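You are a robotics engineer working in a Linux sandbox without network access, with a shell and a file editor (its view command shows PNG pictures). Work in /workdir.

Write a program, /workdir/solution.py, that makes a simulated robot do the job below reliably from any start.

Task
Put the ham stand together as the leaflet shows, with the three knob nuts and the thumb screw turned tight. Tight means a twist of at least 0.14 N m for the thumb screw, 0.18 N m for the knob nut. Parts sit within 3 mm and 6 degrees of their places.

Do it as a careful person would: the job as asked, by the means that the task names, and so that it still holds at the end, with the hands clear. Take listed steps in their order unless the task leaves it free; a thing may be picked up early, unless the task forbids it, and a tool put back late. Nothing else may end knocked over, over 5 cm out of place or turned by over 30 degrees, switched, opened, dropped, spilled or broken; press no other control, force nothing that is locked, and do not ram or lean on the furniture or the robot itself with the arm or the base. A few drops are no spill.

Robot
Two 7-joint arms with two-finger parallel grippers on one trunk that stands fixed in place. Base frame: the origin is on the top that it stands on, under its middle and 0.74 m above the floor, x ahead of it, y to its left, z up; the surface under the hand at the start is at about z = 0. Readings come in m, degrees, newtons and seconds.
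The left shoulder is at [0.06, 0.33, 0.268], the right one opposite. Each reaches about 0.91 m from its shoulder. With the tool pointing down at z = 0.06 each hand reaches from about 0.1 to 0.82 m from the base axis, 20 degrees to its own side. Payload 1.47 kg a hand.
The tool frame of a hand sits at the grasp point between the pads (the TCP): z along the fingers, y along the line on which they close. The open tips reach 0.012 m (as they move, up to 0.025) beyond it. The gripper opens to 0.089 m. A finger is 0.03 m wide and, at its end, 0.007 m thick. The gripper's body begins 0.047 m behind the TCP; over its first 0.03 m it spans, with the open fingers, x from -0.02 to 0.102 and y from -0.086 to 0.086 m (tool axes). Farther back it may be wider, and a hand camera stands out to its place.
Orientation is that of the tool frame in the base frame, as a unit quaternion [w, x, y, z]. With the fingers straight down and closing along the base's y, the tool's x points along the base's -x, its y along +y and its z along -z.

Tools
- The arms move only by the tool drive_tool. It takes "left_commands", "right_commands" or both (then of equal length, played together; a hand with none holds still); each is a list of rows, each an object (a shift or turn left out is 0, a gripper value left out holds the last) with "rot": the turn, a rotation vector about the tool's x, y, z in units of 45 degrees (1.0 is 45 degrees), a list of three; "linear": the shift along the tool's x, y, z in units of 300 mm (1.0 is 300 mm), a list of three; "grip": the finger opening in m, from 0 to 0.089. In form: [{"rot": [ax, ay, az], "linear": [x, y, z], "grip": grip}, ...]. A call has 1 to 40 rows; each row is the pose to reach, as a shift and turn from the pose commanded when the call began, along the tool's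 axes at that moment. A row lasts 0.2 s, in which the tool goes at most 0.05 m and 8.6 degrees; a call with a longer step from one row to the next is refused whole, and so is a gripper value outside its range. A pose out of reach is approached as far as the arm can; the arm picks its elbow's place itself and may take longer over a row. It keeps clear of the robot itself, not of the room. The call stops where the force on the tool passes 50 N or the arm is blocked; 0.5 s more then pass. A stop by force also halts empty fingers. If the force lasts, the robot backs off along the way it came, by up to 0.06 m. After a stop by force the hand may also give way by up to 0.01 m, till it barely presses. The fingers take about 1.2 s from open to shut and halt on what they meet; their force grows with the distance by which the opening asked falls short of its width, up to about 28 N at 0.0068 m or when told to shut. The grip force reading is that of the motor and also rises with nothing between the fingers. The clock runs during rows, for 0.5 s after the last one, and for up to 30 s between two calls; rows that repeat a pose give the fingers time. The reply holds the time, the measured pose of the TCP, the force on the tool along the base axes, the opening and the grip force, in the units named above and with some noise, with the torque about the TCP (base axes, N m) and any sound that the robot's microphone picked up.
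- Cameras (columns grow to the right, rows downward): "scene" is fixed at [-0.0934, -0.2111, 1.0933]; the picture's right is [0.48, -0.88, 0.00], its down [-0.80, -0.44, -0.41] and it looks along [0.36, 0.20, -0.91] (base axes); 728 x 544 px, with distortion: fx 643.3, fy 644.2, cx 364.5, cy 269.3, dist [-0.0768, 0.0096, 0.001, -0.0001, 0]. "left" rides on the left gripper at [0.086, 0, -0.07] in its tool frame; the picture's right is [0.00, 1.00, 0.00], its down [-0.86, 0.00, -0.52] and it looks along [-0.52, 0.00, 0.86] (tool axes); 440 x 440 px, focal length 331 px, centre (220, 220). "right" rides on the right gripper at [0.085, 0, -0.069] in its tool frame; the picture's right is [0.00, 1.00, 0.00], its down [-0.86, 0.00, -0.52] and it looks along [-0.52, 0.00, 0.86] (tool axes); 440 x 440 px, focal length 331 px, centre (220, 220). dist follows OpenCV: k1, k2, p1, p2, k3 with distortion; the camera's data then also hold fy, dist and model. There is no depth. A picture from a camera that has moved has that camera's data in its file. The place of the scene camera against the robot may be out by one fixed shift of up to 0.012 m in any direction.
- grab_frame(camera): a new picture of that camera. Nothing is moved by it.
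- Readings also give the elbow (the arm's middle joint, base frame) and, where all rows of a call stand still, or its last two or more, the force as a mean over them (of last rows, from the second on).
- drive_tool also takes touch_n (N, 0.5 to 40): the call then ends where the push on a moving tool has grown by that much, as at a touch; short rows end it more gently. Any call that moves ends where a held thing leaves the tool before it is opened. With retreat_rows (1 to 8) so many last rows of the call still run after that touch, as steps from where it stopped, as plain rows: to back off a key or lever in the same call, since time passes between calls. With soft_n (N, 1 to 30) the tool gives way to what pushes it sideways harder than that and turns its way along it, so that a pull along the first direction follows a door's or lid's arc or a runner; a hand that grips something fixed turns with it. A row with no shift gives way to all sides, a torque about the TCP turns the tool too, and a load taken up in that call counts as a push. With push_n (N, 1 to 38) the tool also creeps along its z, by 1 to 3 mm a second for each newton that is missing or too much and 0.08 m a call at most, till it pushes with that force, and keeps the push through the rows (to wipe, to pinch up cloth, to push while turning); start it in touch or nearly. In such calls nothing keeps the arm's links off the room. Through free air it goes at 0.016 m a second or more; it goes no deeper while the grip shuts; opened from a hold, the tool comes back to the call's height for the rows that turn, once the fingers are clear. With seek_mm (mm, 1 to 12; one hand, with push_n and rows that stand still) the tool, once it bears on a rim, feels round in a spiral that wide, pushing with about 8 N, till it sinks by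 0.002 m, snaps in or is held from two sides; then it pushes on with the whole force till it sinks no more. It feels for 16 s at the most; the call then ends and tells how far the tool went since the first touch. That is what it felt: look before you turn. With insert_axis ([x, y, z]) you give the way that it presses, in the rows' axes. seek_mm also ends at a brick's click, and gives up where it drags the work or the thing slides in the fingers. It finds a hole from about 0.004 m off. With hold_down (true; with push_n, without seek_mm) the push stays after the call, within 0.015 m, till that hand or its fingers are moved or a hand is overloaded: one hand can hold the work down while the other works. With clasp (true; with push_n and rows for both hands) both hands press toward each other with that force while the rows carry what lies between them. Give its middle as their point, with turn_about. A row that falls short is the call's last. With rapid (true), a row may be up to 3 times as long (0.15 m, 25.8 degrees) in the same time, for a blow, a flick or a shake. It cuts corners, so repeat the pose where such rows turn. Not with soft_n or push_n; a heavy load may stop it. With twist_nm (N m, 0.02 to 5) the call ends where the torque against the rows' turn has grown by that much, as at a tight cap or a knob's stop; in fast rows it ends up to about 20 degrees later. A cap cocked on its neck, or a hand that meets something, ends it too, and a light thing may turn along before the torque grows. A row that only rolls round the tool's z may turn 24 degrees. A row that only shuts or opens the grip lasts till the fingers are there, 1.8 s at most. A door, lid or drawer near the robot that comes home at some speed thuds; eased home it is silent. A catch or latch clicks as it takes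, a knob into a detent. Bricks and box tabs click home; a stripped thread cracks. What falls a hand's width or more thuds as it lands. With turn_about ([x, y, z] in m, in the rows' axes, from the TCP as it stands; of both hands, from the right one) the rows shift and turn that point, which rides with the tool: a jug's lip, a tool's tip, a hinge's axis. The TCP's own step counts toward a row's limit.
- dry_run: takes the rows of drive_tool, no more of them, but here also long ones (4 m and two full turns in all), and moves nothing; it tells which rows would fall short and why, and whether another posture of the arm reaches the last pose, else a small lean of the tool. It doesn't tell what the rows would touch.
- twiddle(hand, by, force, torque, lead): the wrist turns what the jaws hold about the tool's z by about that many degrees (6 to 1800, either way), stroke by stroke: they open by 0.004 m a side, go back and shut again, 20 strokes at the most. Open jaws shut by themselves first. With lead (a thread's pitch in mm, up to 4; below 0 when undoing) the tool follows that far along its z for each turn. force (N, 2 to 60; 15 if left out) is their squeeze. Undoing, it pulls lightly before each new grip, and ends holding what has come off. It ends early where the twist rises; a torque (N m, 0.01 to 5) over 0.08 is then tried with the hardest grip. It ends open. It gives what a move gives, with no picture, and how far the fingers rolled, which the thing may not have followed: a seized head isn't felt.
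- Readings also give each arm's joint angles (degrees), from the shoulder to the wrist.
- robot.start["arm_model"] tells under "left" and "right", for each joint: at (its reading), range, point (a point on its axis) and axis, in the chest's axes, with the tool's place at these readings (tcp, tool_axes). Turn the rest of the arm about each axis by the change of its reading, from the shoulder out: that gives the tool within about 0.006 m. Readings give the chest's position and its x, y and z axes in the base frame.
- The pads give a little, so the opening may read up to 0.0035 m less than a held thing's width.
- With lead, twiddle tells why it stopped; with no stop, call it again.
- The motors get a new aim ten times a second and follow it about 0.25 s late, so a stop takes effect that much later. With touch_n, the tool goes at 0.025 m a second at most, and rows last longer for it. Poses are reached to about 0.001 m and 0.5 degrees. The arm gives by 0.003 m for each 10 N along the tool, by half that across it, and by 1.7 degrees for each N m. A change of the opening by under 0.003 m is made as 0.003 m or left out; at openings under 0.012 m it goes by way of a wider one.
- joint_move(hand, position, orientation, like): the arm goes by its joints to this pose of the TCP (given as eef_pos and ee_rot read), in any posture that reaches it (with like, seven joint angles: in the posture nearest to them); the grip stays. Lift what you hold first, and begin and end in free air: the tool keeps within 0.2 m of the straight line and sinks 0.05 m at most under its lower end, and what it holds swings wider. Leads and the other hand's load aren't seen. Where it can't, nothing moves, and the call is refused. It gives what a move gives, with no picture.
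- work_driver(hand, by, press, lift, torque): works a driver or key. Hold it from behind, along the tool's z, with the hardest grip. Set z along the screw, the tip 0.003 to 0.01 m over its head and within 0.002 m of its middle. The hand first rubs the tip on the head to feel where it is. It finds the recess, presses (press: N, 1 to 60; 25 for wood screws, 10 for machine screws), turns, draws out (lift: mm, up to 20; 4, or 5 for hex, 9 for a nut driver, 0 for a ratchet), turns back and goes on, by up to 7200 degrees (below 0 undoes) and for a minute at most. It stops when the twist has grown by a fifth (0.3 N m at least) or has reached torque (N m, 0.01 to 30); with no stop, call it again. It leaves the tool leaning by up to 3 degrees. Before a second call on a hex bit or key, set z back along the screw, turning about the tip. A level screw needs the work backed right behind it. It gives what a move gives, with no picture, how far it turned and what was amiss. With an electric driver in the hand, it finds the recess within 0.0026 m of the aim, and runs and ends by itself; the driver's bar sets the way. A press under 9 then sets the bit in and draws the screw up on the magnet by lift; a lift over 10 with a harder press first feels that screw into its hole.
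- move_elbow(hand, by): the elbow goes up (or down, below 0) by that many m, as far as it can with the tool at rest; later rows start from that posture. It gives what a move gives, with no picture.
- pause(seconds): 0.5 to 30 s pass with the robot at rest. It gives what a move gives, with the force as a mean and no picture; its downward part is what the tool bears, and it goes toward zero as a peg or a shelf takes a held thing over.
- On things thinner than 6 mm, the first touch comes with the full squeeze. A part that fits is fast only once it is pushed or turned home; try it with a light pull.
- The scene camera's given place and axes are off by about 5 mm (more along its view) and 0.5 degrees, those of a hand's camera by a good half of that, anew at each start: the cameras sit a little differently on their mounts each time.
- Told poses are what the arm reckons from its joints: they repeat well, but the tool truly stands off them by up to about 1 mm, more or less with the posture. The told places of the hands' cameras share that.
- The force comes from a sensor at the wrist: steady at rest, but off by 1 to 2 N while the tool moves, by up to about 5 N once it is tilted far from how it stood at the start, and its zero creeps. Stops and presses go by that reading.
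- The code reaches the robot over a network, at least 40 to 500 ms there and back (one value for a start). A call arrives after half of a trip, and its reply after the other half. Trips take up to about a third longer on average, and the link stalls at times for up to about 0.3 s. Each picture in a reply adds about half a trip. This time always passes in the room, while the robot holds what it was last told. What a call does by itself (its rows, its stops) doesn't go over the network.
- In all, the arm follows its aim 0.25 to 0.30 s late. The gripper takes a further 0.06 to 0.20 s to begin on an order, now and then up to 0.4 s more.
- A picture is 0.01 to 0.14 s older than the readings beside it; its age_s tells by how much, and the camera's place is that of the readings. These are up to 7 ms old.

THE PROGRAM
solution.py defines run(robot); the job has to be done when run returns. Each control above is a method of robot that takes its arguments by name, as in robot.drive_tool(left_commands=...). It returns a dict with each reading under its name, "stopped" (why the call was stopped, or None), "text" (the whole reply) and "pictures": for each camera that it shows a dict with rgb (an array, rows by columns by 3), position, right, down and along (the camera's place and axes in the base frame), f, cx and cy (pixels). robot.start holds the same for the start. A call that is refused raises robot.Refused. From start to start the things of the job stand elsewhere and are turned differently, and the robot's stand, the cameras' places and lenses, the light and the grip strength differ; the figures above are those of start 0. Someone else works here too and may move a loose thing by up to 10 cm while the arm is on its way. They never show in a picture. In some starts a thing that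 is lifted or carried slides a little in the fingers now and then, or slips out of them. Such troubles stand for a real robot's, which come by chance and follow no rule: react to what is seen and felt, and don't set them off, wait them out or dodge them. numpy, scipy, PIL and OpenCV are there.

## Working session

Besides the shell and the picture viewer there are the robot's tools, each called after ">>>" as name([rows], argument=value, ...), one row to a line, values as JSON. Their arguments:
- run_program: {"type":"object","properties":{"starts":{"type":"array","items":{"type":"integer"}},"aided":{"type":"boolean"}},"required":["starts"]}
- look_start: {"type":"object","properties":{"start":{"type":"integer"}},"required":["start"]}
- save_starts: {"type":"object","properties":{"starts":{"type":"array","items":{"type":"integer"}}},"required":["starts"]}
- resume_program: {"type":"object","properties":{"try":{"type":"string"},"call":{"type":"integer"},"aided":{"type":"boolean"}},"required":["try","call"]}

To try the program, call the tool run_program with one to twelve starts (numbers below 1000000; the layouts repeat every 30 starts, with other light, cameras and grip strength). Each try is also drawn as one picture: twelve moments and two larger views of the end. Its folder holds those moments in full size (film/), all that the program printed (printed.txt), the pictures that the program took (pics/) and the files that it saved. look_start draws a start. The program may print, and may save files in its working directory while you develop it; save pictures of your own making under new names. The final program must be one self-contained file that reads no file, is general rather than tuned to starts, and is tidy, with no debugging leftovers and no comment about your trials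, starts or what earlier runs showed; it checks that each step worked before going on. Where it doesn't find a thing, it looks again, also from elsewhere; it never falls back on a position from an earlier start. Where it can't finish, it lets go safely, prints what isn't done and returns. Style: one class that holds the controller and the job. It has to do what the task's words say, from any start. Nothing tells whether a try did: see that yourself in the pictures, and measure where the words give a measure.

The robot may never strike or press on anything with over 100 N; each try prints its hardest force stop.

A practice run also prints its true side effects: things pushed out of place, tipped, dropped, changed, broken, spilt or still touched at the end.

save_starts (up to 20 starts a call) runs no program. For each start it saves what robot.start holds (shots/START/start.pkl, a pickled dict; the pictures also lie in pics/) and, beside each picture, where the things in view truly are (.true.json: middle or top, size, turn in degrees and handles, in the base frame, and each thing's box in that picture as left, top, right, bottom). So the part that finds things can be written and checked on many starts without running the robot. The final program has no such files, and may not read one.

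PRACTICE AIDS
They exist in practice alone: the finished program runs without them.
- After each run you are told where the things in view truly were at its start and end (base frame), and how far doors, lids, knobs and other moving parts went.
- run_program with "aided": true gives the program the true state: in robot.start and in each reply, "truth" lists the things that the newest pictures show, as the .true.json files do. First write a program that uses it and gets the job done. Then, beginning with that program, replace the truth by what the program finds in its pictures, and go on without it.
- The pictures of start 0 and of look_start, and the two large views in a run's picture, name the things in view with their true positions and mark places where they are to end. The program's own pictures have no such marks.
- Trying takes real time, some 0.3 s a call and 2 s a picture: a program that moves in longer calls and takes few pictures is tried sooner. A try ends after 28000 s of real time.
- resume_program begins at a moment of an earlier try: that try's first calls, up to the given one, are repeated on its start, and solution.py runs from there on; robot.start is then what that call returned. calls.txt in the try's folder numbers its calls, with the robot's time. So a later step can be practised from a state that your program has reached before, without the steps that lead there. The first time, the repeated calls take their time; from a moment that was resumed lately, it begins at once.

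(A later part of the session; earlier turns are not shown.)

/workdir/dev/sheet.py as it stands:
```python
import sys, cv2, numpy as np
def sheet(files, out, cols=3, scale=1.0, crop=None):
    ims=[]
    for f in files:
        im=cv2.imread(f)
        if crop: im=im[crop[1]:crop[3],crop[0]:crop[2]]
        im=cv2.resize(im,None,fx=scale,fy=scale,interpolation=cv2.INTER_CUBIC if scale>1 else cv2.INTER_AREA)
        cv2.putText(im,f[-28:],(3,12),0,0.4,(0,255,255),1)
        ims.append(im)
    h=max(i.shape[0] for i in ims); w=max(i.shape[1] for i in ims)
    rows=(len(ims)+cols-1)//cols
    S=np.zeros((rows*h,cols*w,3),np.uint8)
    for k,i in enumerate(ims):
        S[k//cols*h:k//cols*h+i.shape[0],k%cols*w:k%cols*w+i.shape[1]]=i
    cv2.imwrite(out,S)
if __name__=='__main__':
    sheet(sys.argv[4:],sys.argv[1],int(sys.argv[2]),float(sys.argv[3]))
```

View /workdir/tmp/a.png

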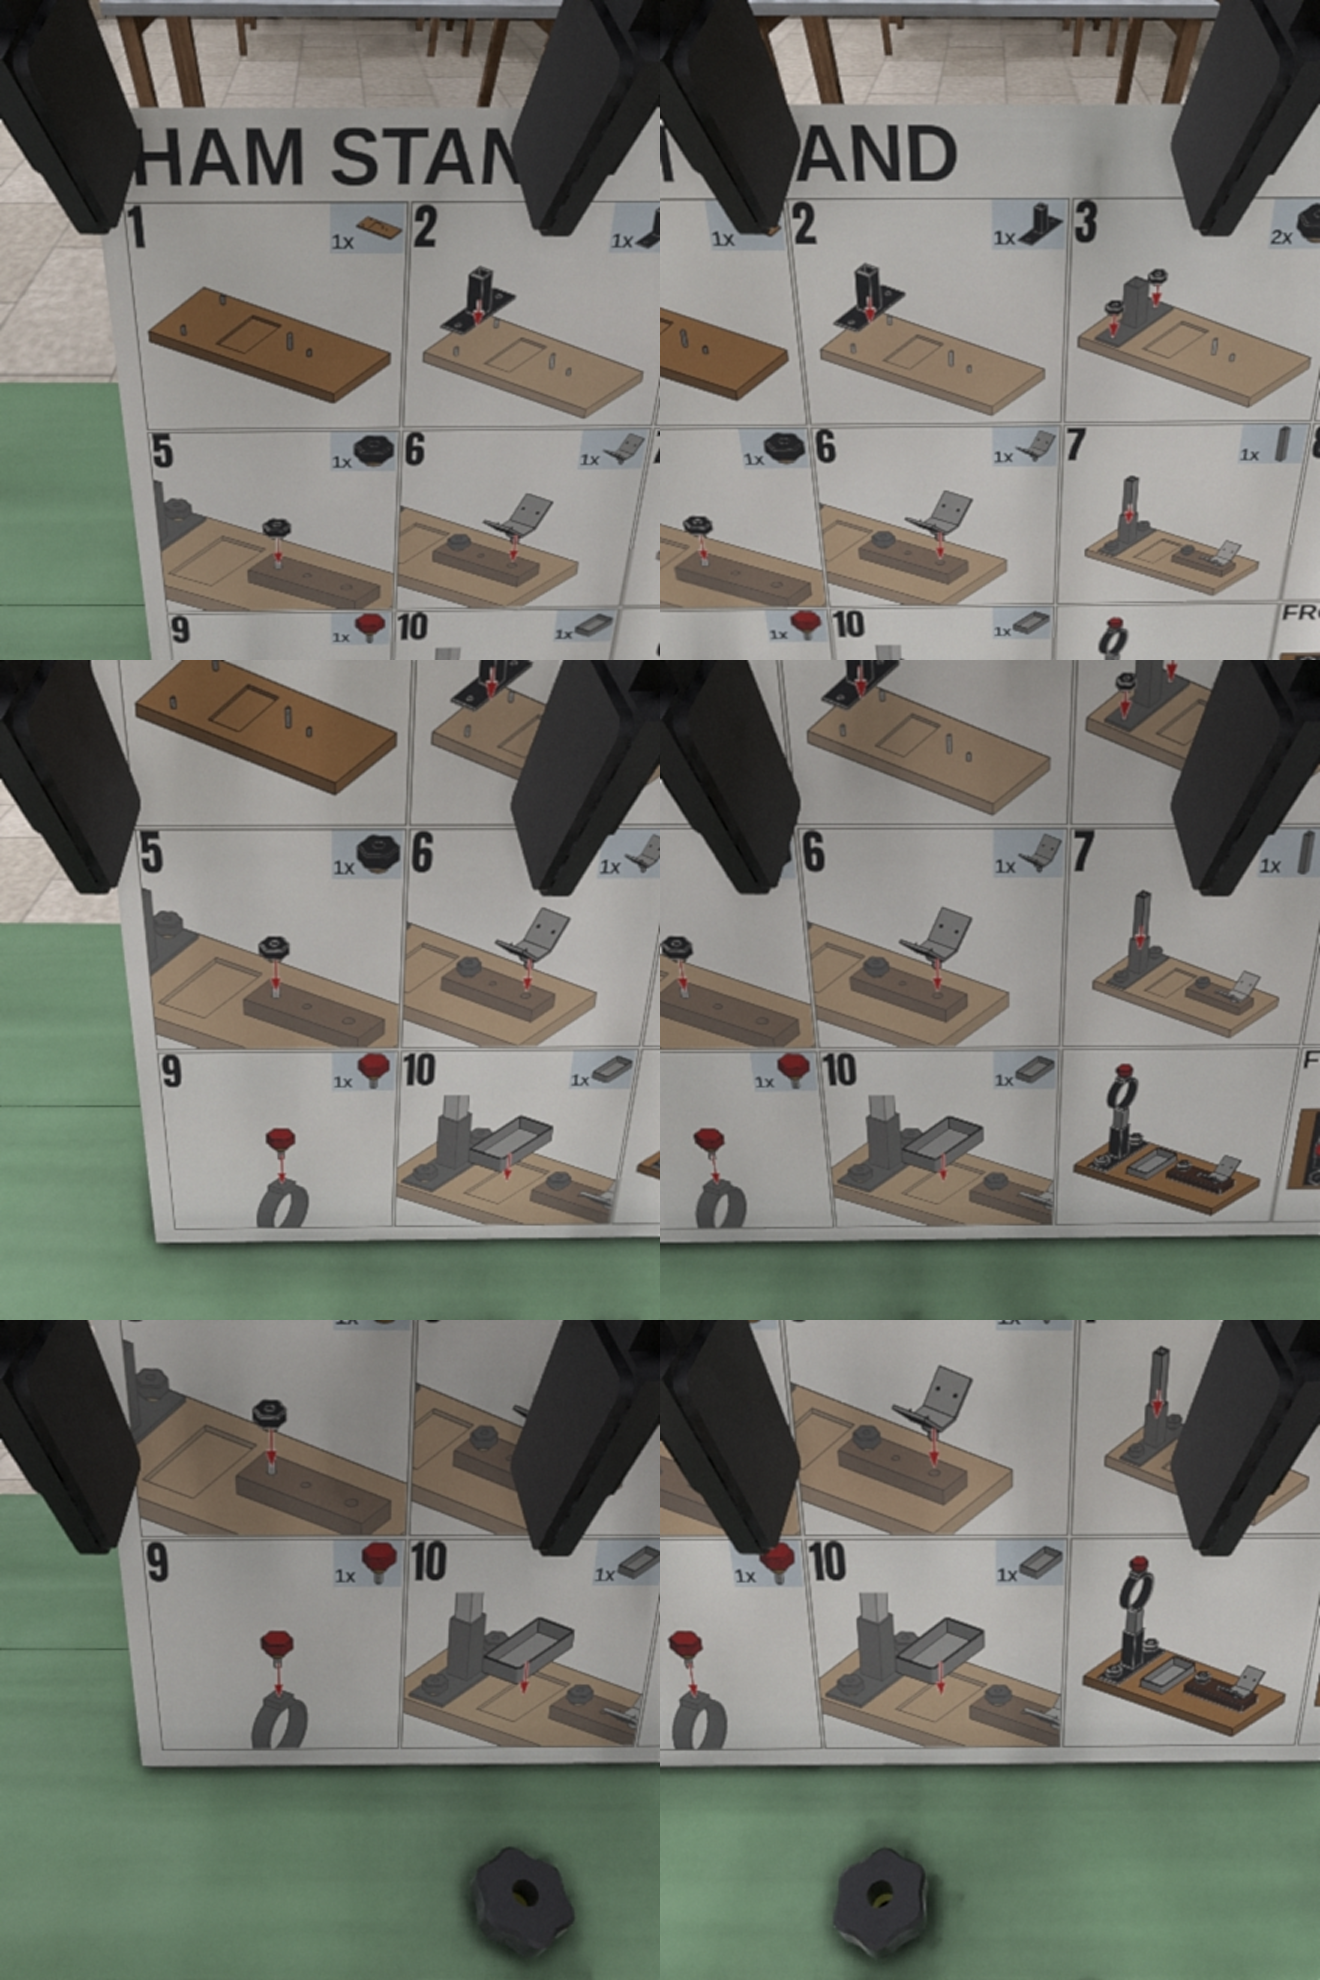

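View /workdir/tmp/b.png

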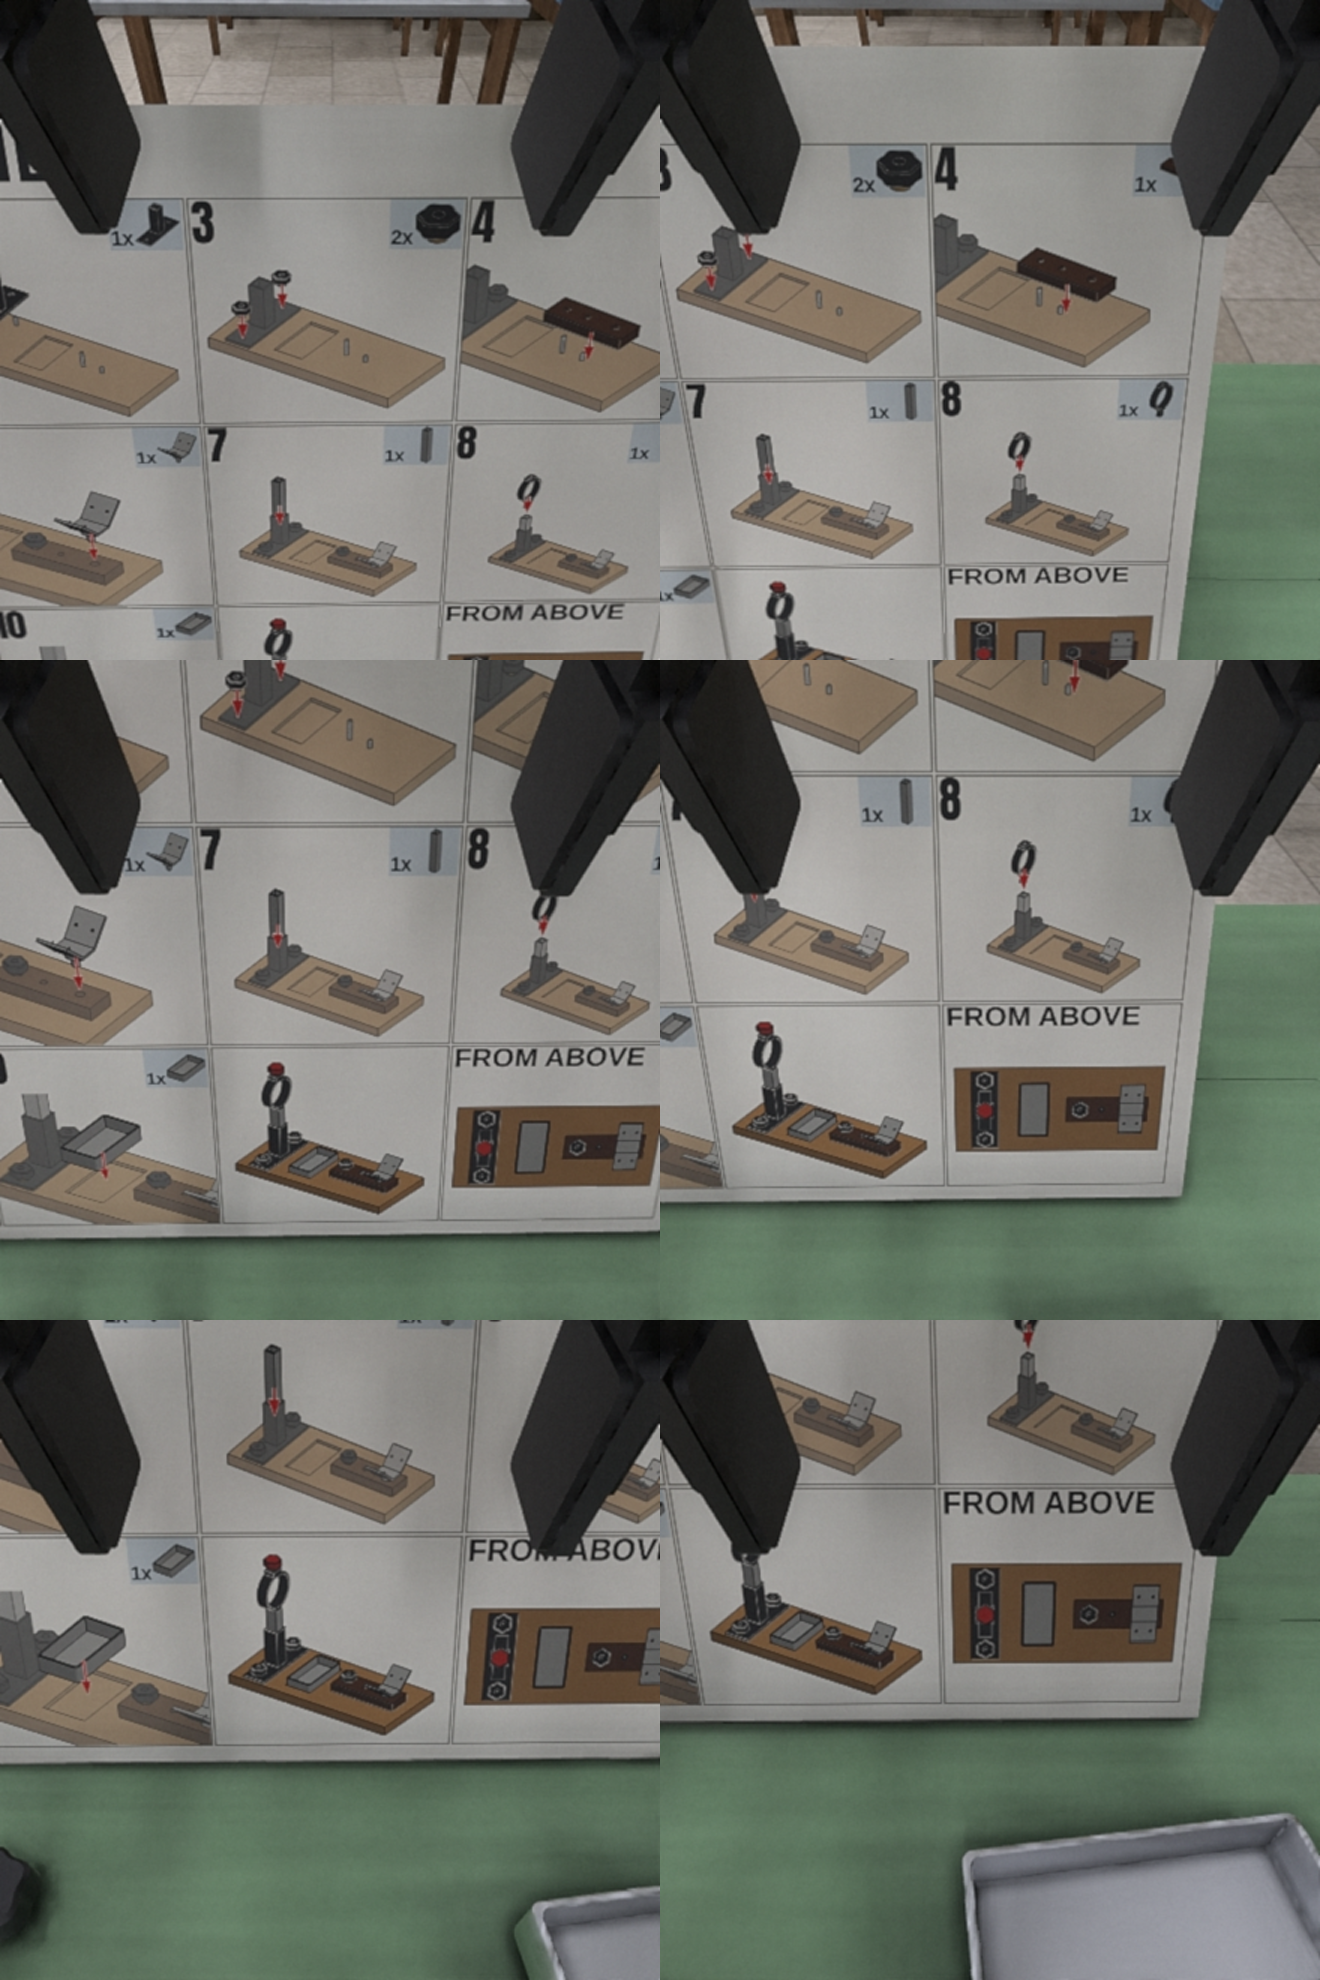

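```bash
cd /workdir; cat > dev/base.py <<'E'
import numpy as np, cv2, pickle, math, time
from scipy.spatial.transform import Rotation as Rot

def qR(q): return Rot.from_quat([q[1],q[2],q[3],q[0]]).as_matrix()
def Rq(R):
    q=Rot.from_matrix(R).as_quat(); return [float(q[3]),float(q[0]),float(q[1]),float(q[2])]
def Rz(a): return Rot.from_euler('z',a,degrees=True).as_matrix()
def Ry(a): return Rot.from_euler('y',a,degrees=True).as_matrix()
def Rx(a): return Rot.from_euler('x',a,degrees=True).as_matrix()
DOWN=np.diag([-1.,1,-1])
def wrap(a): return (a+180)%360-180
class Log:
    def __init__(s,r): s._r=r; s.start=r.start; s.Refused=r.Refused; s.log=[('start',{},s.strip(r.start))]
    def strip(s,o):
        o=dict(o); o['pictures']={c:dict(p) for c,p in o.get('pictures',{}).items()}; return o
    def __getattr__(s,n):
        f=getattr(s._r,n)
        def g(**kw):
            o=f(**kw); s.log.append((n,kw,s.strip(o))); return o
        return g
    def save(s): pickle.dump(s.log,open('log.pkl','wb'))
class B:
    def __init__(s,robot):
        s.r=Log(robot); s.last=robot.start
        s.truth={}
        s.note(robot.start)
    def note(s,o):
        for t in o.get('truth',[]): s.truth[t['name'] if t['name']!='knob nut' else 'nut%.1f%.1f'%tuple(t['centre'][:2])]=t
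    def pose(s,h): return np.array(s.last[h+'_eef_pos']),qR(s.last[h+'_ee_rot'])
    def q(s,h): return np.array(s.last[h+'_joint angles'])
    def rows(s,h,p,R,step=0.04,ang=7,grip=None,hold=1,long=False):
        p0,R0=s.pose(h)
        d=R0.T@(np.array(p)-p0); rv=Rot.from_matrix(R0.T@R).as_rotvec(degrees=True)
        n=int(max(1,math.ceil(np.linalg.norm(d)/step),math.ceil(np.linalg.norm(rv)/ang)))
        rows=[{'rot':(rv*k/n/45).tolist(),'linear':(d*k/n/0.3).tolist()} for k in range(1,n+1)]
        rows+=[dict(rows[-1]) for _ in range(hold)]
        if grip is not None:
            for r in rows: r['grip']=grip
        return rows
    def move(s,h,p=None,R=None,step=0.04,ang=7,grip=None,hold=1,quiet=False,**kw):
        if R is None: R=s.pose(h)[1]
        if p is None: p=s.pose(h)[0]
        rows=s.rows(h,p,R,step,ang,grip,hold)
        s.last=s.r.drive_tool(**{h+'_commands':rows},**kw)
        s.report('move',h,p,R)
        return s.last
    def report(s,what,h,p=None,R=None):
        L=s.last; P,Q=s.pose(h)
        e=(P-p) if p is not None else np.zeros(3)
        a=np.degrees(Rot.from_matrix(Q.T@R).magnitude()) if R is not None else 0
        known=('stopped','text','time_s','truth','pictures','chest position','chest axes')
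        extra={k:v for k,v in L.items() if k not in known and not k.startswith(('left_','right_')) and 'joints allow' not in k}
        print(len(s.r.log)-1,what,h,np.round(P,4),'err',np.round(e*1000,1),'%.1f'%a,L['stopped'],'q',L[h+'_joint angles'],'F',L[h+'_contact_force'],'T',L[h+'_torque'],'w',L[h+'_width'],L[h+'_gripper_force'],'t',L['time_s'],extra)
    def jmove(s,h,p,R,like=None):
        kw={} if like is None else {'like':[float(x) for x in like]}
        s.last=s.r.joint_move(hand=h,position=[float(x) for x in p],orientation=Rq(R),**kw)
        s.report('jmove',h,p,R)
    def grip(s,h,w):
        s.last=s.r.drive_tool(**{h+'_commands':[{'grip':w}]}); s.report('grip',h)
    def dry(s,h,p,R):
        return s.r.dry_run(**{h+'_commands':s.rows(h,p,R,hold=0)})['text']
    def snap(s,c):
        o=s.r.grab_frame(camera=c); s.note(o)
        return o
    def go(s,h,p,R):
        """drive if the dry run is fine, else joint move"""
        t=s.dry(h,p,R)
        if 'short' in t:
            print('dry',t)
            try: s.jmove(h,p,R)
            except s.r.Refused as e: print('refused',e); return False
        else: s.move(h,p,R)
        return True
def view(target,yaw,dist,pitch):
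    R=Rz(yaw)@Ry(-(pitch-31.2))@DOWN
    al=R@np.array([-0.518,0,0.855])
    cam=np.array(target)-al*dist
    return cam-R@np.array([0.086,0,-0.07]),R
def run(robot):
    b=B(robot)
    try: main(b)
    finally: b.r.save()
E
cat > dev/e2.py <<'E'
def orbit(b,h,c,yaws,dist,pitch,up=0.25):
    first=True
    for y in yaws:
        p,R=view(c,y,dist,pitch)
        if first:
            P,Q=b.pose(h); b.move(h,[P[0],P[1],max(P[2],up)])
            if not b.go(h,[p[0],p[1],max(p[2],up)],R): continue
            first=False
        if b.go(h,p,R): b.snap(h)
def main(b):
    b.snap('scene')
    T=b.truth
    orbit(b,'left',T['column']['centre'],[-20,-60,-100,-150],0.24,31)
    orbit(b,'left',T['column']['centre'],[-100,-50],0.22,0)
    orbit(b,'left',T['column']['centre'],[-51,39],0.24,60)
    orbit(b,'left',[0.3,0.53,0.07],[-90,-45,-135,-180],0.25,31)
    orbit(b,'left',[0.3,0.53,0.07],[-90],0.22,0)
    orbit(b,'left',[0.3,0.53,0.07],[-90,-130],0.24,65)
    b.move('right',[0.35,-0.4,0.3])
    orbit(b,'left',[0.28,0.17,0.02],[-90,-45,-135,-180],0.42,31,0.3)
    orbit(b,'left',[0.28,0.27,0.02],[-180,-90],0.25,31,0.3)
    orbit(b,'left',[0.28,0.12,0.02],[-180,-90,-30],0.22,31,0.3)
    orbit(b,'left',[0.28,0.12,0.03],[-180],0.2,65,0.3)
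    orbit(b,'left',[0.44,0.06,0.01],[-30,-90],0.15,31,0.3)
    orbit(b,'left',[0.44,0.06,0.01],[-90],0.16,0,0.2)
    orbit(b,'left',[0.44,0.06,0.01],[-90],0.17,60,0.2)
    b.move('left',b.pose('left')[0]+[0,0.1,0.25])
    b.move('left',[0.35,0.35,0.35])
    orbit(b,'right',T['swivel cradle']['centre'],[23,68,113,158],0.2,31)
    orbit(b,'right',T['swivel cradle']['centre'],[113],0.2,0)
    orbit(b,'right',T['swivel cradle']['centre'],[113,68],0.2,62)
    orbit(b,'right',T['drip dish']['centre'],[30,70,120,160],0.2,31)
    orbit(b,'right',T['cradle block']['centre'],[45,90,135,180],0.22,31)
    orbit(b,'right',T['cradle block']['centre'],[90],0.22,0)
    orbit(b,'right',T['thumb screw']['centre'],[135,180],0.17,31)
    orbit(b,'right',T['thumb screw']['centre'],[170],0.2,60)
    orbit(b,'right',[0.3,-0.23,0.02],[90,135,180],0.25,31)
E
cat dev/base.py dev/e2.py > solution.py
```

```text
(no output)
```

>>> run_program(starts=[9], aided=true)

```text
start 9: the program ran to its end; ended at 229 s after 223 calls; force stops 0; side effects: none; picture: runs/004_start9/film.png
truly, at the start (base frame, m): ham stand board middle [0.278, 0.17, 0.029], turned -90.0 degrees; column middle [0.472, 0.442, 0.043], turned 129.0 degrees; square arm middle [0.255, 0.525, 0.067], turned -90.0 degrees; hoop middle [0.34, 0.525, 0.063], turned -90.0 degrees; cradle block middle [0.208, -0.159, 0.01], turned 179.0 degrees; swivel cradle middle [0.44, -0.248, 0.031], turned 113.0 degrees; drip dish middle [0.458, -0.081, 0.012], turned 161.0 degrees; knob nut middle [0.126, 0.152, 0.01], turned 79.0 degrees; knob nut middle [0.451, 0.166, 0.01], turned -171.0 degrees; knob nut middle [0.444, 0.06, 0.01], turned 162.0 degrees; thumb screw middle [0.104, -0.038, 0.019],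 turned -78.0 degrees; leaflet middle [0.65, 0.103, 0.133], turned -87.0 degrees
truly, at the end (base frame, m): ham stand board middle [0.278, 0.17, 0.029], turned -90.0 degrees; column middle [0.472, 0.442, 0.043], turned 129.0 degrees; square arm middle [0.255, 0.525, 0.067], turned -90.0 degrees; hoop middle [0.34, 0.525, 0.063], turned -90.0 degrees; cradle block middle [0.208, -0.159, 0.01], turned 179.0 degrees; swivel cradle middle [0.44, -0.248, 0.031], turned 113.0 degrees; drip dish middle [0.458, -0.081, 0.012], turned 161.0 degrees; knob nut middle [0.126, 0.152, 0.01], turned 79.0 degrees; knob nut middle [0.451, 0.166, 0.01], turned -171.0 degrees; knob nut middle [0.444, 0.06, 0.01], turned 162.0 degrees; thumb screw middle [0.104, -0.038, 0.019], turned -78.0 degrees
  0.5 -0.5] 0.1 None q [-6.3, -43.6, 58.6, 132.2, 11.7, 95.4, 125.7] F [-0.3, 0.5, 0.2] T [-0.07, -0.04, 0.03] w 0.0887 0.0 t 202.1 {}
195 move right [ 0.2078 -0.1219  0.1263] err [-0.2 -0.2  0.8] 0.1 None q [-12.8, -38.4, 75.7, 144.3, 18.3, 75.3, 131.2] F [-0.3, 0.8, 0.2] T [-0.11, -0.05, 0.03] w 0.0887 0.0 t 203.8 {}
197 move right [ 0.2085 -0.1224  0.2495] err [ 0.7 -0.5 -0.5] 0.1 None q [-6.2, -43.4, 58.3, 132.4, 11.4, 95.2, 125.7] F [-0.4, 0.6, 0.0] T [-0.08, -0.06, 0.04] w 0.0887 0.1 t 205.5 {}
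199 move right [ 0.1048 -0.0394  0.2505] err [-0.5 -0.1  0.5] 0.1 None q [25.9, -51.6, 41.5, 143.0, 31.4, 81.8, 94.7] F [0.2, -0.1, 0.0] T [0.02, 0.01, 0.01] w 0.0887 0.1 t 208.0 {}
201 move right [ 0.1051 -0.0394  0.0937] err [-0.2 -0.1 -0.7] 0.2 None q [23.6, -39.3, 62.5, 159.2, 45.2, 51.8, 92.6] F [0.1, -0.3, 0.1] T [0.04, 0.01, 0.01] w 0.0887 0.0 t 209.7 {}
204 move right [ 0.1063 -0.0372  0.0942] err [ 0.5  0.8 -0.2] 0.1 None q [30.9, -32.4, 54.9, 160.0, 36.8, 46.4, 53.8] F [0.4, 0.0, 0.0] T [0.0, 0.05, 0.01] w 0.0887 0.1 t 212.2 {}
206 move right [ 0.1072 -0.038   0.2504] err [ 0.9 -0.8  0.4] 0.3 None q [32.5, -47.2, 37.3, 143.6, 27.0, 78.3, 54.1] F [-0.3, -0.2, 0.0] T [0.03, -0.06, 0.0] w 0.0887 0.1 t 213.9 {}
208 move right [ 0.1673 -0.0486  0.2501] err [0.2 0.5 0.1] 0.2 None q [24.5, -26.1, 21.7, 137.3, 31.9, 87.2, 45.3] F [-0.6, 0.1, -0.4] T [-0.02, -0.05, 0.02] w 0.0887 0.1 t 215.8 {}
210 move right [ 0.1669 -0.0491  0.099 ] err [-0.2  0.  -0. ] 0.3 None q [25.0, -10.7, 27.9, 151.2, 36.0, 58.6, 37.3] F [-0.4, -0.1, -0.3] T [0.01, -0.04, 0.01] w 0.0887 0.1 t 217.5 {}
212 move right [ 0.1665 -0.0489  0.2497] err [-0.4  0.2 -0.3] 0.2 None q [24.5, -26.7, 21.8, 137.8, 32.2, 87.0, 45.4] F [-0.6, -0.2, -0.4] T [0.03, -0.06, 0.0] w 0.0887 0.0 t 219.3 {}
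214 move right [ 0.3013 -0.2724  0.251 ] err [1.3 0.6 1. ] 0.5 None q [-9.1, -49.3, 17.2, 150.6, 12.8, 77.9, 89.2] F [0.1, 0.1, -0.2] T [-0.03, 0.01, 0.01] w 0.0887 0.1 t 222.6 {}
216 move right [ 0.2993 -0.2731  0.1636] err [-0.7 -0.1 -0.3] 0.2 None q [-7.6, -46.6, 21.0, 163.6, 16.9, 61.9, 89.1] F [0.5, 0.0, 0.2] T [-0.01, 0.06, 0.01] w 0.0887 0.1 t 224.1 {}
219 move right [ 0.3313 -0.2601  0.1642] err [0.9 0.3 0.3] 0.2 None q [0.6, -35.5, 13.7, 158.5, 9.4, 56.5, 51.9] F [0.5, 0.3, -0.1] T [-0.06, 0.06, 0.0] w 0.0887 0.2 t 226.5 {}
222 move right [ 0.3428 -0.2304  0.164 ] err [-0.2 -0.4  0.1] 0.2 None q [11.2, -30.1, 8.2, 155.7, 4.9, 54.0, 15.4] F [0.3, 0.0, 0.1] T [0.0, 0.03, 0.0] w 0.0887 0.0 t 228.9 {}
```

```bash
cd /workdir; ls runs/*; d=$(ls -d runs/* | tail -1); cut -c1-200 $d/printed.txt | sed 's/ F .* t / t /' | head -150
```

```text
runs/003_start0:
calls.txt
film
film.png
pics
printed.txt
solution.py

runs/004_start9:
calls.txt
film
film.png
log.pkl
pics
printed.txt
solution.py
2 move left [0.4395 0.4664 0.2781] err [-0.1  0.1 -0.1] 0.0 None q [-26.3, -14.4, 5.8, 123.6, 1.5, 70.7, 159.0] t 1.2 {}
4 move left [0.4367 0.4554 0.2495] err [ 0.3  0.5 -0.5] 0.2 None q [-23.5, -14.7, 4.6, 128.6, 1.3, 66.1, 140.5] t 2.8 {}
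6 move left [0.4359 0.4544 0.1789] err [-0.5 -0.5  0.6] 0.5 None q [-23.5, -10.4, 5.2, 136.5, 0.6, 54.2, 141.4] t 4.1 {}
9 move left [0.4537 0.4752 0.1783] err [ 0.6  0.4 -0. ] 0.2 None q [-21.4, -5.9, 1.1, 132.0, 0.2, 54.0, 99.6] t 6.3 {}
12 move left [0.478  0.4794 0.1782] err [-0.6  0.1 -0.1] 0.2 None q [-19.5, -1.6, -0.1, 127.4, 0.0, 54.1, 60.3] t 8.5 {}
15 move left [0.5049 0.461  0.1783] err [ 0.1  0.1 -0. ] 0.1 None q [-17.6, 1.9, 1.2, 123.3, 0.0, 54.6, 13.8] t 11.2 {}
17 move left [0.5043 0.4605 0.2513] err [-0.6 -0.5  1.3] 0.2 None q [-17.4, -2.3, 0.9, 115.8, 0.1, 66.2, 13.8] t 12.5 {}
19 move left [0.4661 0.4057 0.2486] err [ 0.6  0.4 -1.4] 0.4 None q [-19.5, -16.2, 22.0, 134.3, -29.4, 59.5, 96.7] t 15.2 {}
21 move left [0.4645 0.4047 0.1587] err [-1.  -0.6  0.2] 0.2 None q [-21.3, -7.8, 23.5, 141.2, -38.3, 48.2, 108.7] t 16.8 {}
24 move left [0.4967 0.4132 0.1585] err [ 0.7 -0.3 -0. ] 0.3 None q [-19.0, 16.3, 21.8, 110.0, -28.6, 79.6, 144.7] t 19.4 {}
26 move left [0.4965 0.4138 0.2503] err [-0.2  0.6  0.3] 0.2 None q [-18.1, 10.7, 21.5, 101.9, -25.7, 91.2, 138.5] t 20.9 {}
28 move left [0.4095 0.5188 0.2499] err [-0.4  0.1 -0.1] 0.6 None q [-36.2, -14.8, -6.6, 132.1, 29.5, 67.0, 73.5] t 23.6 {}
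30 move left [0.409  0.5173 0.1427] err [-0.9 -1.4 -0.3] 0.4 None q [-34.5, -5.1, -6.9, 140.2, 36.3, 52.4, 63.1] t 25.1 {}
dry left hand would fall short: row 13 (row 13: the arm would meet the robot's body; short by 0.007 m and 4.0 degrees; another posture of the arm reaches the last pose)
33 jmove left [0.3951 0.3795 0.1427] err [-0.2 -0.4 -0.3] 0.1 None q [40.5, -7.6, -22.0, 147.1, 128.0, -34.9, 99.6] t 27.9 {}
35 move left [0.3949 0.3798 0.2498] err [-0.2  0.3 -0.2] 0.2 None q [42.3, -17.8, -24.4, 133.8, 139.8, -52.9, 79.0] t 29.5 {}
37 move left [0.3003 0.5729 0.2506] err [ 0.3 -0.1  0.6] 0.2 None q [67.6, -48.6, -74.1, 114.2, 133.4, -85.3, -84.2] t 34.2 {}
39 move left [0.2997 0.5731 0.2133] err [-0.3  0.1 -0.6] 0.3 None q [66.7, -46.3, -78.9, 118.3, 133.3, -78.3, -85.2] t 35.3 {}
42 move left [0.2702 0.5605 0.2138] err [ 0.6  0.1 -0.1] 0.6 None q [53.0, -33.9, -76.1, 123.1, 144.6, -69.7, -51.4] t 37.7 {}
45 move left [0.33   0.5605 0.2143] err [-0.4  0.1  0.4] 0.5 None q [74.8, -50.5, -79.2, 115.6, 130.1, -81.3, -123.9] t 41.4 {}
48 move left [0.3435 0.5295 0.2137] err [ 0.5 -0.5 -0.2] 0.3 None q [80.3, -56.7, -75.0, 118.6, 125.9, -85.7, -157.6] t 43.8 {}
50 move left [0.3435 0.5295 0.2502] err [0.  0.  0.2] 0.4 None q [80.9, -55.5, -71.8, 114.0, 128.5, -90.2, -159.3] t 45.0 {}
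52 move left [0.3002 0.4925 0.2497] err [ 0.2 -0.2 -0.3] 0.3 None q [47.6, -20.0, -42.2, 137.7, 132.4, -71.0, -60.2] t 48.7 {}
54 move left [0.2995 0.4929 0.1854] err [-0.5  0.2 -0.1] 0.2 None q [47.4, -12.1, -44.5, 144.5, 131.3, -58.3, -54.3] t 50.0 {}
56 move left [0.2994 0.4928 0.2502] err [-0.1 -0.1  0.2] 0.3 None q [48.1, -20.9, -42.3, 138.1, 132.0, -71.4, -59.9] t 51.4 {}
dry left hand would fall short: row 10 (row 10: joint 5, 6 at its end (1 is at the shoulder); short by 0.007 m and 3.0 degrees; another posture of the arm reaches the last pose)
58 jmove left [0.3001 0.6371 0.2499] err [ 0.1  0.  -0.1] 0.3 None q [-62.5, 8.0, 0.7, 104.2, 15.1, 98.0, 26.4] t 55.6 {}
60 move left [0.3001 0.6364 0.1605] err [ 0.1 -0.7 -0.5] 0.3 None q [-61.5, 13.0, 0.0, 112.8, 15.6, 85.1, 22.8] t 57.1 {}
63 move left [0.3692 0.6127 0.1617] err [0.4 0.7 0.7] 0.3 None q [-54.0, 22.4, 11.3, 99.1, 0.0, 92.4, 7.5] t 59.3 {}
65 move right [ 0.3495 -0.4     0.3003] err [-0.5  0.   0.3] 0.0 None q [24.6, -41.8, -27.5, 136.1, -18.0, 82.7, -174.2] t 62.5 {}
66 move left [0.3682 0.6115 0.3001] err [-0.8 -1.   0.1] 0.3 None q [-52.8, 17.8, 10.4, 82.5, 1.3, 113.2, 8.1] t 64.1 {}
68 move left [0.2807 0.3006 0.3094] err [ 0.7  0.  -0.2] 0.1 None q [-44.5, -63.5, 28.3, 141.8, 25.1, 97.8, 62.6] t 67.0 {}
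70 move left [0.2797 0.3003 0.3104] err [-0.3 -0.3  0.8] 0.1 None q [-44.4, -63.6, 28.1, 141.7, 25.0, 98.0, 62.7] t 68.1 {}
73 move left [0.1876 0.2624 0.3092] err [-0.1  0.1 -0.4] 0.4 None q [-27.3, -79.1, 19.9, 147.4, 21.0, 109.8, 119.0] t 71.1 {}
76 move left [0.3722 0.2624 0.3098] err [-0.1  0.1  0.2] 0.4 None q [-8.9, -33.0, 16.2, 132.2, 8.5, 79.8, 48.2] t 74.8 {}
79 move left [0.4105 0.1698 0.3098] err [-0.1 -0.2  0.2] 0.4 None q [2.2, -19.6, 19.1, 122.0, 6.2, 76.4, 19.0] t 77.2 {}
81 move left [0.4105 0.1701 0.3098] err [0.  0.3 0. ] 0.0 None q [2.1, -19.6, 19.1, 122.1, 6.2, 76.4, 19.0] t 78.3 {}
83 move left [0.3227 0.2703 0.2989] err [-0.3  0.3 -1.1] 0.4 None q [1.5, -42.6, 7.9, 140.7, 5.6, 81.5, 6.3] t 80.0 {}
85 move left [0.3227 0.2696 0.1641] err [-0.3 -0.4  0.2] 0.1 None q [2.5, -37.9, 10.5, 160.3, 7.5, 57.3, 6.7] t 81.7 {}
88 move left [0.2806 0.3142 0.164 ] err [0.6 1.2 0.1] 0.3 None q [-18.5, -55.1, 22.4, 166.9, 19.7, 67.1, 77.0] t 85.4 {}
90 move left [0.2812 0.3134 0.2999] err [ 0.6 -0.8 -0.1] 0.1 None q [-22.4, -55.8, 16.3, 145.2, 13.3, 89.2, 76.9] t 87.1 {}
92 move left [0.3082 0.1192 0.2996] err [ 0.7 -0.8 -0.4] 0.5 None q [7.7, -33.8, 25.2, 132.4, 13.7, 79.3, 26.6] t 90.7 {}
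94 move left [0.3072 0.12   0.1388] err [-0.3  0.   0.6] 0.4 None q [8.8, -24.8, 31.8, 153.4, 17.3, 49.0, 26.5] t 92.5 {}
97 move left [0.28   0.1477 0.1377] err [ 0.   0.2 -0.5] 0.3 None q [-4.9, -41.0, 45.5, 158.6, 33.3, 57.5, 103.3] t 96.2 {}
100 move left [0.2568 0.1331 0.1384] err [ 0.7 -0.7  0.2] 0.2 None q [-11.8, -53.4, 55.5, 158.0, 45.5, 67.8, 157.9] t 99.0 {}
102 move left [0.2564 0.1342 0.3004] err [-0.4  1.1  0.4] 0.2 None q [-13.8, -55.7, 37.1, 137.0, 29.8, 92.3, 160.5] t 101.0 {}
104 move left [0.351  0.1196 0.3   ] err [ 0.2 -0.4  0. ] 0.3 None q [8.2, 1.6, 17.5, 104.0, 14.3, 105.0, 25.7] t 106.4 {}
106 move left [0.3514 0.1209 0.1035] err [ 0.6  0.9 -0.6] 0.1 None q [9.9, 13.9, 17.5, 122.9, 11.4, 74.5, 22.0] t 108.3 {}
108 move left [0.3512 0.1205 0.3003] err [-0.2 -0.4  0.3] 0.2 None q [8.6, 1.5, 17.1, 103.9, 14.0, 105.1, 25.9] t 110.3 {}
110 move left [0.4469 0.0555 0.2992] err [-0.5 -0.2 -0.8] 0.2 None q [-67.9, -44.8, 75.6, 102.9, 42.9, 91.0, 152.7] t 116.6 {}
112 move left [0.4476 0.0568 0.0689] err [0.2 1.1 0.7] 0.2 None q [-74.0, -55.4, 99.8, 121.6, 63.0, 65.6, 143.4] t 118.7 {}
115 move left [0.4403 0.0512 0.0682] err [ 0.3 -0.3 -0. ] 0.1 None q [-74.5, -46.6, 104.6, 123.2, 55.7, 58.2, 88.3] t 121.6 {}
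117 move left [0.4398 0.0514 0.2001] err [-0.5  0.2  0.1] 0.4 None q [-63.9, -40.3, 85.5, 116.7, 42.5, 72.5, 95.0] t 123.3 {}
119 move left [0.4397 0.0217 0.1996] err [-0.3 -1.  -0.4] 0.2 None q [-77.1, -56.9, 97.9, 90.6, 26.8, 92.5, 108.1] t 125.2 {}
121 move left [0.4398 0.0235 0.0655] err [-0.2  0.8 -0. ] 0.3 None q [-78.5, -66.1, 107.3, 97.9, 36.0, 79.4, 109.1] t 126.9 {}
123 move left [0.4394 0.0242 0.2004] err [-0.4  0.7  0.4] 0.0 None q [-76.7, -57.8, 96.8, 91.0, 27.7, 92.8, 106.8] t 128.7 {}
125 move left [0.4403 0.0979 0.1995] err [ 0.3 -0.2 -0.5] 0.2 None q [-53.3, -24.7, 67.4, 133.7, 58.9, 64.3, 72.4] t 131.4 {}
127 move left [0.4398 0.0973 0.0756] err [-0.2 -0.8  0.6] 0.2 None q [-88.2, -21.4, 109.6, 137.7, 72.2, 48.9, 57.6] t 133.1 {}
129 move left [0.4394 0.1988 0.325 ] err [-0.4  1.5 -0.6] 0.2 None q [-53.3, -28.7, 44.2, 122.4, 47.5, 88.8, 70.7] t 135.4 {}
130 move left [0.3505 0.3503 0.3497] err [ 0.5  0.3 -0.3] 0.0 None q [-57.9, -33.1, 22.4, 125.7, 34.5, 103.9, 52.1] t 137.2 {}
131 move right [ 0.3498 -0.3997  0.3003] err [0. 0. 0.] 0.0 None q [24.6, -41.7, -27.4, 136.0, -18.0, 82.7, -174.2] t 138.2 {}
133 move right [ 0.4241 -0.2548  0.2496] err [-0.  -0.1 -0.4] 0.1 None q [67.5, -30.5, -47.3, 131.9, -23.2, 71.6, -170.8] t 140.1 {}
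135 move right [ 0.4243 -0.2549  0.1325] err [ 0.2 -0.2  0.4] 0.1 None q [81.3, -27.4, -68.2, 143.4, -32.6, 52.6, -166.0] t 141.6 {}
dry right hand would fall short: row 7 (row 7: joint 2, 7 at its end (1 is at the shoulder); short by 0.002 m and 5.0 degrees; another posture of the arm reaches the last pose)
138 jmove right [ 0.4339 -0.2635  0.1321] err [0.4 0.5 0. ] 0.1 None q [-13.2, -9.6, 23.4, 143.7, 4.9, 45.3, 118.6] t 148.2 {}
141 move right [ 0.4463 -0.2648  0.132 ] err [-0.4 -0.9 -0.1] 0.2 None q [-9.7, -7.0, 19.2, 141.4, 3.1, 45.3, 74.4] t 150.6 {}
144 move right [ 0.456  -0.2537  0.1316] err [ 0.   0.8 -0.5] 0.3 None q [-6.2, -4.9, 17.0, 139.5, 2.2, 44.9, 31.1] t 153.0 {}
146 move right [ 0.456  -0.2532  0.2505] err [0.  0.5 0.5] 0.1 None q [-9.5, -14.6, 18.7, 127.7, 5.2, 65.9, 28.6] t 154.6 {}
148 move right [ 0.4254 -0.2142  0.2502] err [-0.  -0.5  0.2] 0.3 None q [-20.9, -23.5, 49.6, 132.8, -14.9, 65.6, 99.2] t 157.1 {}
150 move right [ 0.4255 -0.2136  0.1262] err [ 0.1  0.1 -0.3] 0.1 None q [-31.0, -6.7, 63.0, 141.6, -32.7, 51.3, 121.3] t 158.8 {}
152 move right [ 0.4253 -0.2136  0.25  ] err [-0.2  0.   0. ] 0.2 None q [-20.7, -23.7, 49.4, 132.9, -14.7, 65.3, 99.3] t 160.5 {}
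154 move right [ 0.4659 -0.3099  0.2507] err [-0.2 -0.4  0.7] 0.2 None q [-23.2, -0.6, 11.6, 115.3, 25.2, 84.3, 48.7] t 163.4 {}
156 move right [ 0.4654 -0.309   0.108 ] err [-0.7  0.5 -0.7] 0.3 None q [-21.2, 10.8, 11.8, 126.3, 26.2, 63.4, 41.7] t 165.1 {}
159 move right [ 0.4154 -0.3103  0.109 ] err [ 0.4 -0.3  0.3] 0.2 None q [-21.0, -11.9, 11.2, 154.5, 51.7, 42.8, 61.3] t 167.5 {}
161 move right [ 0.4151 -0.3104  0.2502] err [-0.3 -0.1  0.2] 0.1 None q [-26.2, -28.7, 10.4, 144.2, 39.2, 66.6, 78.1] t 169.2 {}
163 move right [ 0.4433 -0.089   0.2509] err [0.2 0.6 0.9] 0.2 None q [-45.9, -14.9, 72.2, 117.1, 15.4, 68.4, 170.0] t 171.6 {}
165 move right [ 0.4429 -0.0905  0.1127] err [-0.2 -0.9 -0.4] 0.1 None q [-73.5, -26.4, 102.3, 128.3, 34.1, 51.2, 157.1] t 173.2 {}
168 move right [ 0.4519 -0.097   0.1134] err [-0.2  0.2  0.3] 0.2 None q [-80.9, -19.9, 109.4, 128.0, 25.6, 48.3, 121.7] t 175.5 {}
171 move right [ 0.4669 -0.0959  0.1128] err [ 0.3  0.  -0.3] 0.3 None q [-93.1, -17.0, 121.4, 125.8, 19.4, 46.9, 75.6] t 178.1 {}
174 move right [ 0.4738 -0.0867  0.113 ] err [-0.4  0.2 -0.1] 0.2 None q [-101.0, -16.7, 129.7, 123.5, 17.6, 47.0, 37.7] t 180.3 {}
176 move right [ 0.4734 -0.0875  0.2503] err [-0.4 -0.8  0.3] 0.1 None q [-90.1, -2.0, 119.7, 112.1, 2.0, 66.9, 49.0] t 182.1 {}
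178 move right [ 0.1885 -0.1774  0.2486] err [-0.   1.1 -1.4] 0.3 None q [-22.5, -86.6, 36.7, 152.0, 38.8, 108.7, 129.8] t 187.1 {}
180 move right [ 0.1882 -0.1791  0.1287] err [-0.3 -0.6  0.5] 0.3 None q [11.7, -68.1, 41.5, 172.4, 39.7, 74.4, 152.0] t 189.3 {}
183 move right [ 0.208  -0.1866  0.128 ] err [ 0.  -0.1 -0.2] 0.3 None q [16.5, -59.6, 31.8, 173.0, 29.9, 65.4, 110.4] t 191.8 {}
186 move right [ 0.2269 -0.1776  0.1283] err [-0.6  0.9  0.1] 0.1 None q [22.0, -48.8, 23.3, 170.5, 20.4, 57.7, 71.4] t 194.2 {}
189 move right [ 0.2362 -0.1592  0.1282] err [ 0.7 -0.2  0. ] 0.2 None q [30.3, -41.0, 15.6, 168.0, 12.6, 52.6, 34.6] t 196.6 {}
191 move right [ 0.2364 -0.1599  0.2501] err [ 0.2 -0.7  0.1] 0.1 None q [28.5, -49.2, 11.8, 151.6, 9.0, 77.0, 34.5] t 198.4 {}
193 move right [ 0.2074 -0.1212  0.2495] err [-0.6  0.5 -0.5] 0.1 None q [-6.3, -43.6, 58.6, 132.2, 11.7, 95.4, 125.7] t 202.1 {}
195 move right [ 0.2078 -0.1219  0.1263] err [-0.2 -0.2  0.8] 0.1 None q [-12.8, -38.4, 75.7, 144.3, 18.3, 75.3, 131.2] t 203.8 {}
197 move right [ 0.2085 -0.1224  0.2495] err [ 0.7 -0.5 -0.5] 0.1 None q [-6.2, -43.4, 58.3, 132.4, 11.4, 95.2, 125.7] t 205.5 {}
199 move right [ 0.1048 -0.0394  0.2505] err [-0.5 -0.1  0.5] 0.1 None q [25.9, -51.6, 41.5, 143.0, 31.4, 81.8, 94.7] t 208.0 {}
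201 move right [ 0.1051 -0.0394  0.0937] err [-0.2 -0.1 -0.7] 0.2 None q [23.6, -39.3, 62.5, 159.2, 45.2, 51.8, 92.6] t 209.7 {}
204 move right [ 0.1063 -0.0372  0.0942] err [ 0.5  0.8 -0.2] 0.1 None q [30.9, -32.4, 54.9, 160.0, 36.8, 46.4, 53.8] t 212.2 {}
206 move right [ 0.1072 -0.038   0.2504] err [ 0.9 -0.8  0.4] 0.3 None q [32.5, -47.2, 37.3, 143.6, 27.0, 78.3, 54.1] t 213.9 {}
208 move right [ 0.1673 -0.0486  0.2501] err [0.2 0.5 0.1] 0.2 None q [24.5, -26.1, 21.7, 137.3, 31.9, 87.2, 45.3] t 215.8 {}
210 move right [ 0.1669 -0.0491  0.099 ] err [-0.2  0.  -0. ] 0.3 None q [25.0, -10.7, 27.9, 151.2, 36.0, 58.6, 37.3] t 217.5 {}
212 move right [ 0.1665 -0.0489  0.2497] err [-0.4  0.2 -0.3] 0.2 None q [24.5, -26.7, 21.8, 137.8, 32.2, 87.0, 45.4] t 219.3 {}
214 move right [ 0.3013 -0.2724  0.251 ] err [1.3 0.6 1. ] 0.5 None q [-9.1, -49.3, 17.2, 150.6, 12.8, 77.9, 89.2] t 222.6 {}
216 move right [ 0.2993 -0.2731  0.1636] err [-0.7 -0.1 -0.3] 0.2 None q [-7.6, -46.6, 21.0, 163.6, 16.9, 61.9, 89.1] t 224.1 {}
219 move right [ 0.3313 -0.2601  0.1642] err [0.9 0.3 0.3] 0.2 None q [0.6, -35.5, 13.7, 158.5, 9.4, 56.5, 51.9] t 226.5 {}
222 move right [ 0.3428 -0.2304  0.164 ] err [-0.2 -0.4  0.1] 0.2 None q [11.2, -30.1, 8.2, 155.7, 4.9, 54.0, 15.4] t 228.9 {}
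```

```bash
cd /workdir; ls -l --time-style=full-iso runs/004_start9 runs/004_start9/pics | head -40; fs=($(ls runs/004_start9/pics/*.png | tail -n +5)); echo ${#fs[@]}; python3 dev/sheet.py tmp/a.png 4 1.1 ${fs[@]:0:16};  python3 dev/sheet.py tmp/b.png 4 1.1 ${fs[@]:16:16}; python3 dev/sheet.py tmp/c.png 4 1.1 ${fs[@]:32:20}
```

```text
runs/004_start9:
total 34504
-rw-r--r-- 1 agent agent     4687 1970-01-01 00:00:00.000000000 +0000 calls.txt
drwxr-xr-x 2 agent agent     4096 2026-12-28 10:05:58.833937901 +0000 film
-rw-r--r-- 1 agent agent  1430122 1970-01-01 00:00:00.000000000 +0000 film.png
-rw-r--r-- 1 agent agent 33845720 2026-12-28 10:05:35.985936937 +0000 log.pkl
drwxr-xr-x 2 agent agent     4096 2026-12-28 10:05:35.945977188 +0000 pics
-rw-r--r-- 1 agent agent    18175 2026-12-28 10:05:35.018738035 +0000 printed.txt
-rw-r--r-- 1 agent agent     5763 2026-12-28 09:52:20.058549075 +0000 solution.py

runs/004_start9/pics:
total 13308
-rw-r--r-- 1 agent agent    193 1970-01-01 00:00:00.000000000 +0000 000_left.json
-rw-r--r-- 1 agent agent 233622 1970-01-01 00:00:00.000000000 +0000 000_left.png
-rw-r--r-- 1 agent agent    192 1970-01-01 00:00:00.000000000 +0000 000_right.json
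-rw-r--r-- 1 agent agent 244664 1970-01-01 00:00:00.000000000 +0000 000_right.png
-rw-r--r-- 1 agent agent    276 1970-01-01 00:00:00.000000000 +0000 000_scene.json
-rw-r--r-- 1 agent agent 535235 1970-01-01 00:00:00.000000000 +0000 000_scene.png
-rw-r--r-- 1 agent agent    276 1970-01-01 00:00:00.000000000 +0000 001_scene.json
-rw-r--r-- 1 agent agent 535016 1970-01-01 00:00:00.000000000 +0000 001_scene.png
-rw-r--r-- 1 agent agent    199 1970-01-01 00:00:00.000000000 +0000 007_left.json
-rw-r--r-- 1 agent agent 233486 1970-01-01 00:00:00.000000000 +0000 007_left.png
-rw-r--r-- 1 agent agent    196 1970-01-01 00:00:00.000000000 +0000 011_left.json
-rw-r--r-- 1 agent agent 237409 1970-01-01 00:00:00.000000000 +0000 011_left.png
-rw-r--r-- 1 agent agent    200 1970-01-01 00:00:00.000000000 +0000 014_left.json
-rw-r--r-- 1 agent agent 238408 1970-01-01 00:00:00.000000000 +0000 014_left.png
-rw-r--r-- 1 agent agent    200 1970-01-01 00:00:00.000000000 +0000 017_left.json
-rw-r--r-- 1 agent agent 235743 1970-01-01 00:00:00.000000000 +0000 017_left.png
-rw-r--r-- 1 agent agent    198 1970-01-01 00:00:00.000000000 +0000 024_left.json
-rw-r--r-- 1 agent agent 227637 1970-01-01 00:00:00.000000000 +0000 024_left.png
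-rw-r--r-- 1 agent agent    196 1970-01-01 00:00:00.000000000 +0000 028_left.json
-rw-r--r-- 1 agent agent 226135 1970-01-01 00:00:00.000000000 +0000 028_left.png
-rw-r--r-- 1 agent agent    196 1970-01-01 00:00:00.000000000 +0000 035_left.json
-rw-r--r-- 1 agent agent 251946 1970-01-01 00:00:00.000000000 +0000 035_left.png
-rw-r--r-- 1 agent agent    195 1970-01-01 00:00:00.000000000 +0000 038_left.json
-rw-r--r-- 1 agent agent 250715 1970-01-01 00:00:00.000000000 +0000 038_left.png
-rw-r--r-- 1 agent agent    198 1970-01-01 00:00:00.000000000 +0000 045_left.json
-rw-r--r-- 1 agent agent 235357 1970-01-01 00:00:00.000000000 +0000 045_left.png
-rw-r--r-- 1 agent agent    197 1970-01-01 00:00:00.000000000 +0000 048_left.json
-rw-r--r-- 1 agent agent 241088 1970-01-01 00:00:00.000000000 +0000 048_left.png
51
```

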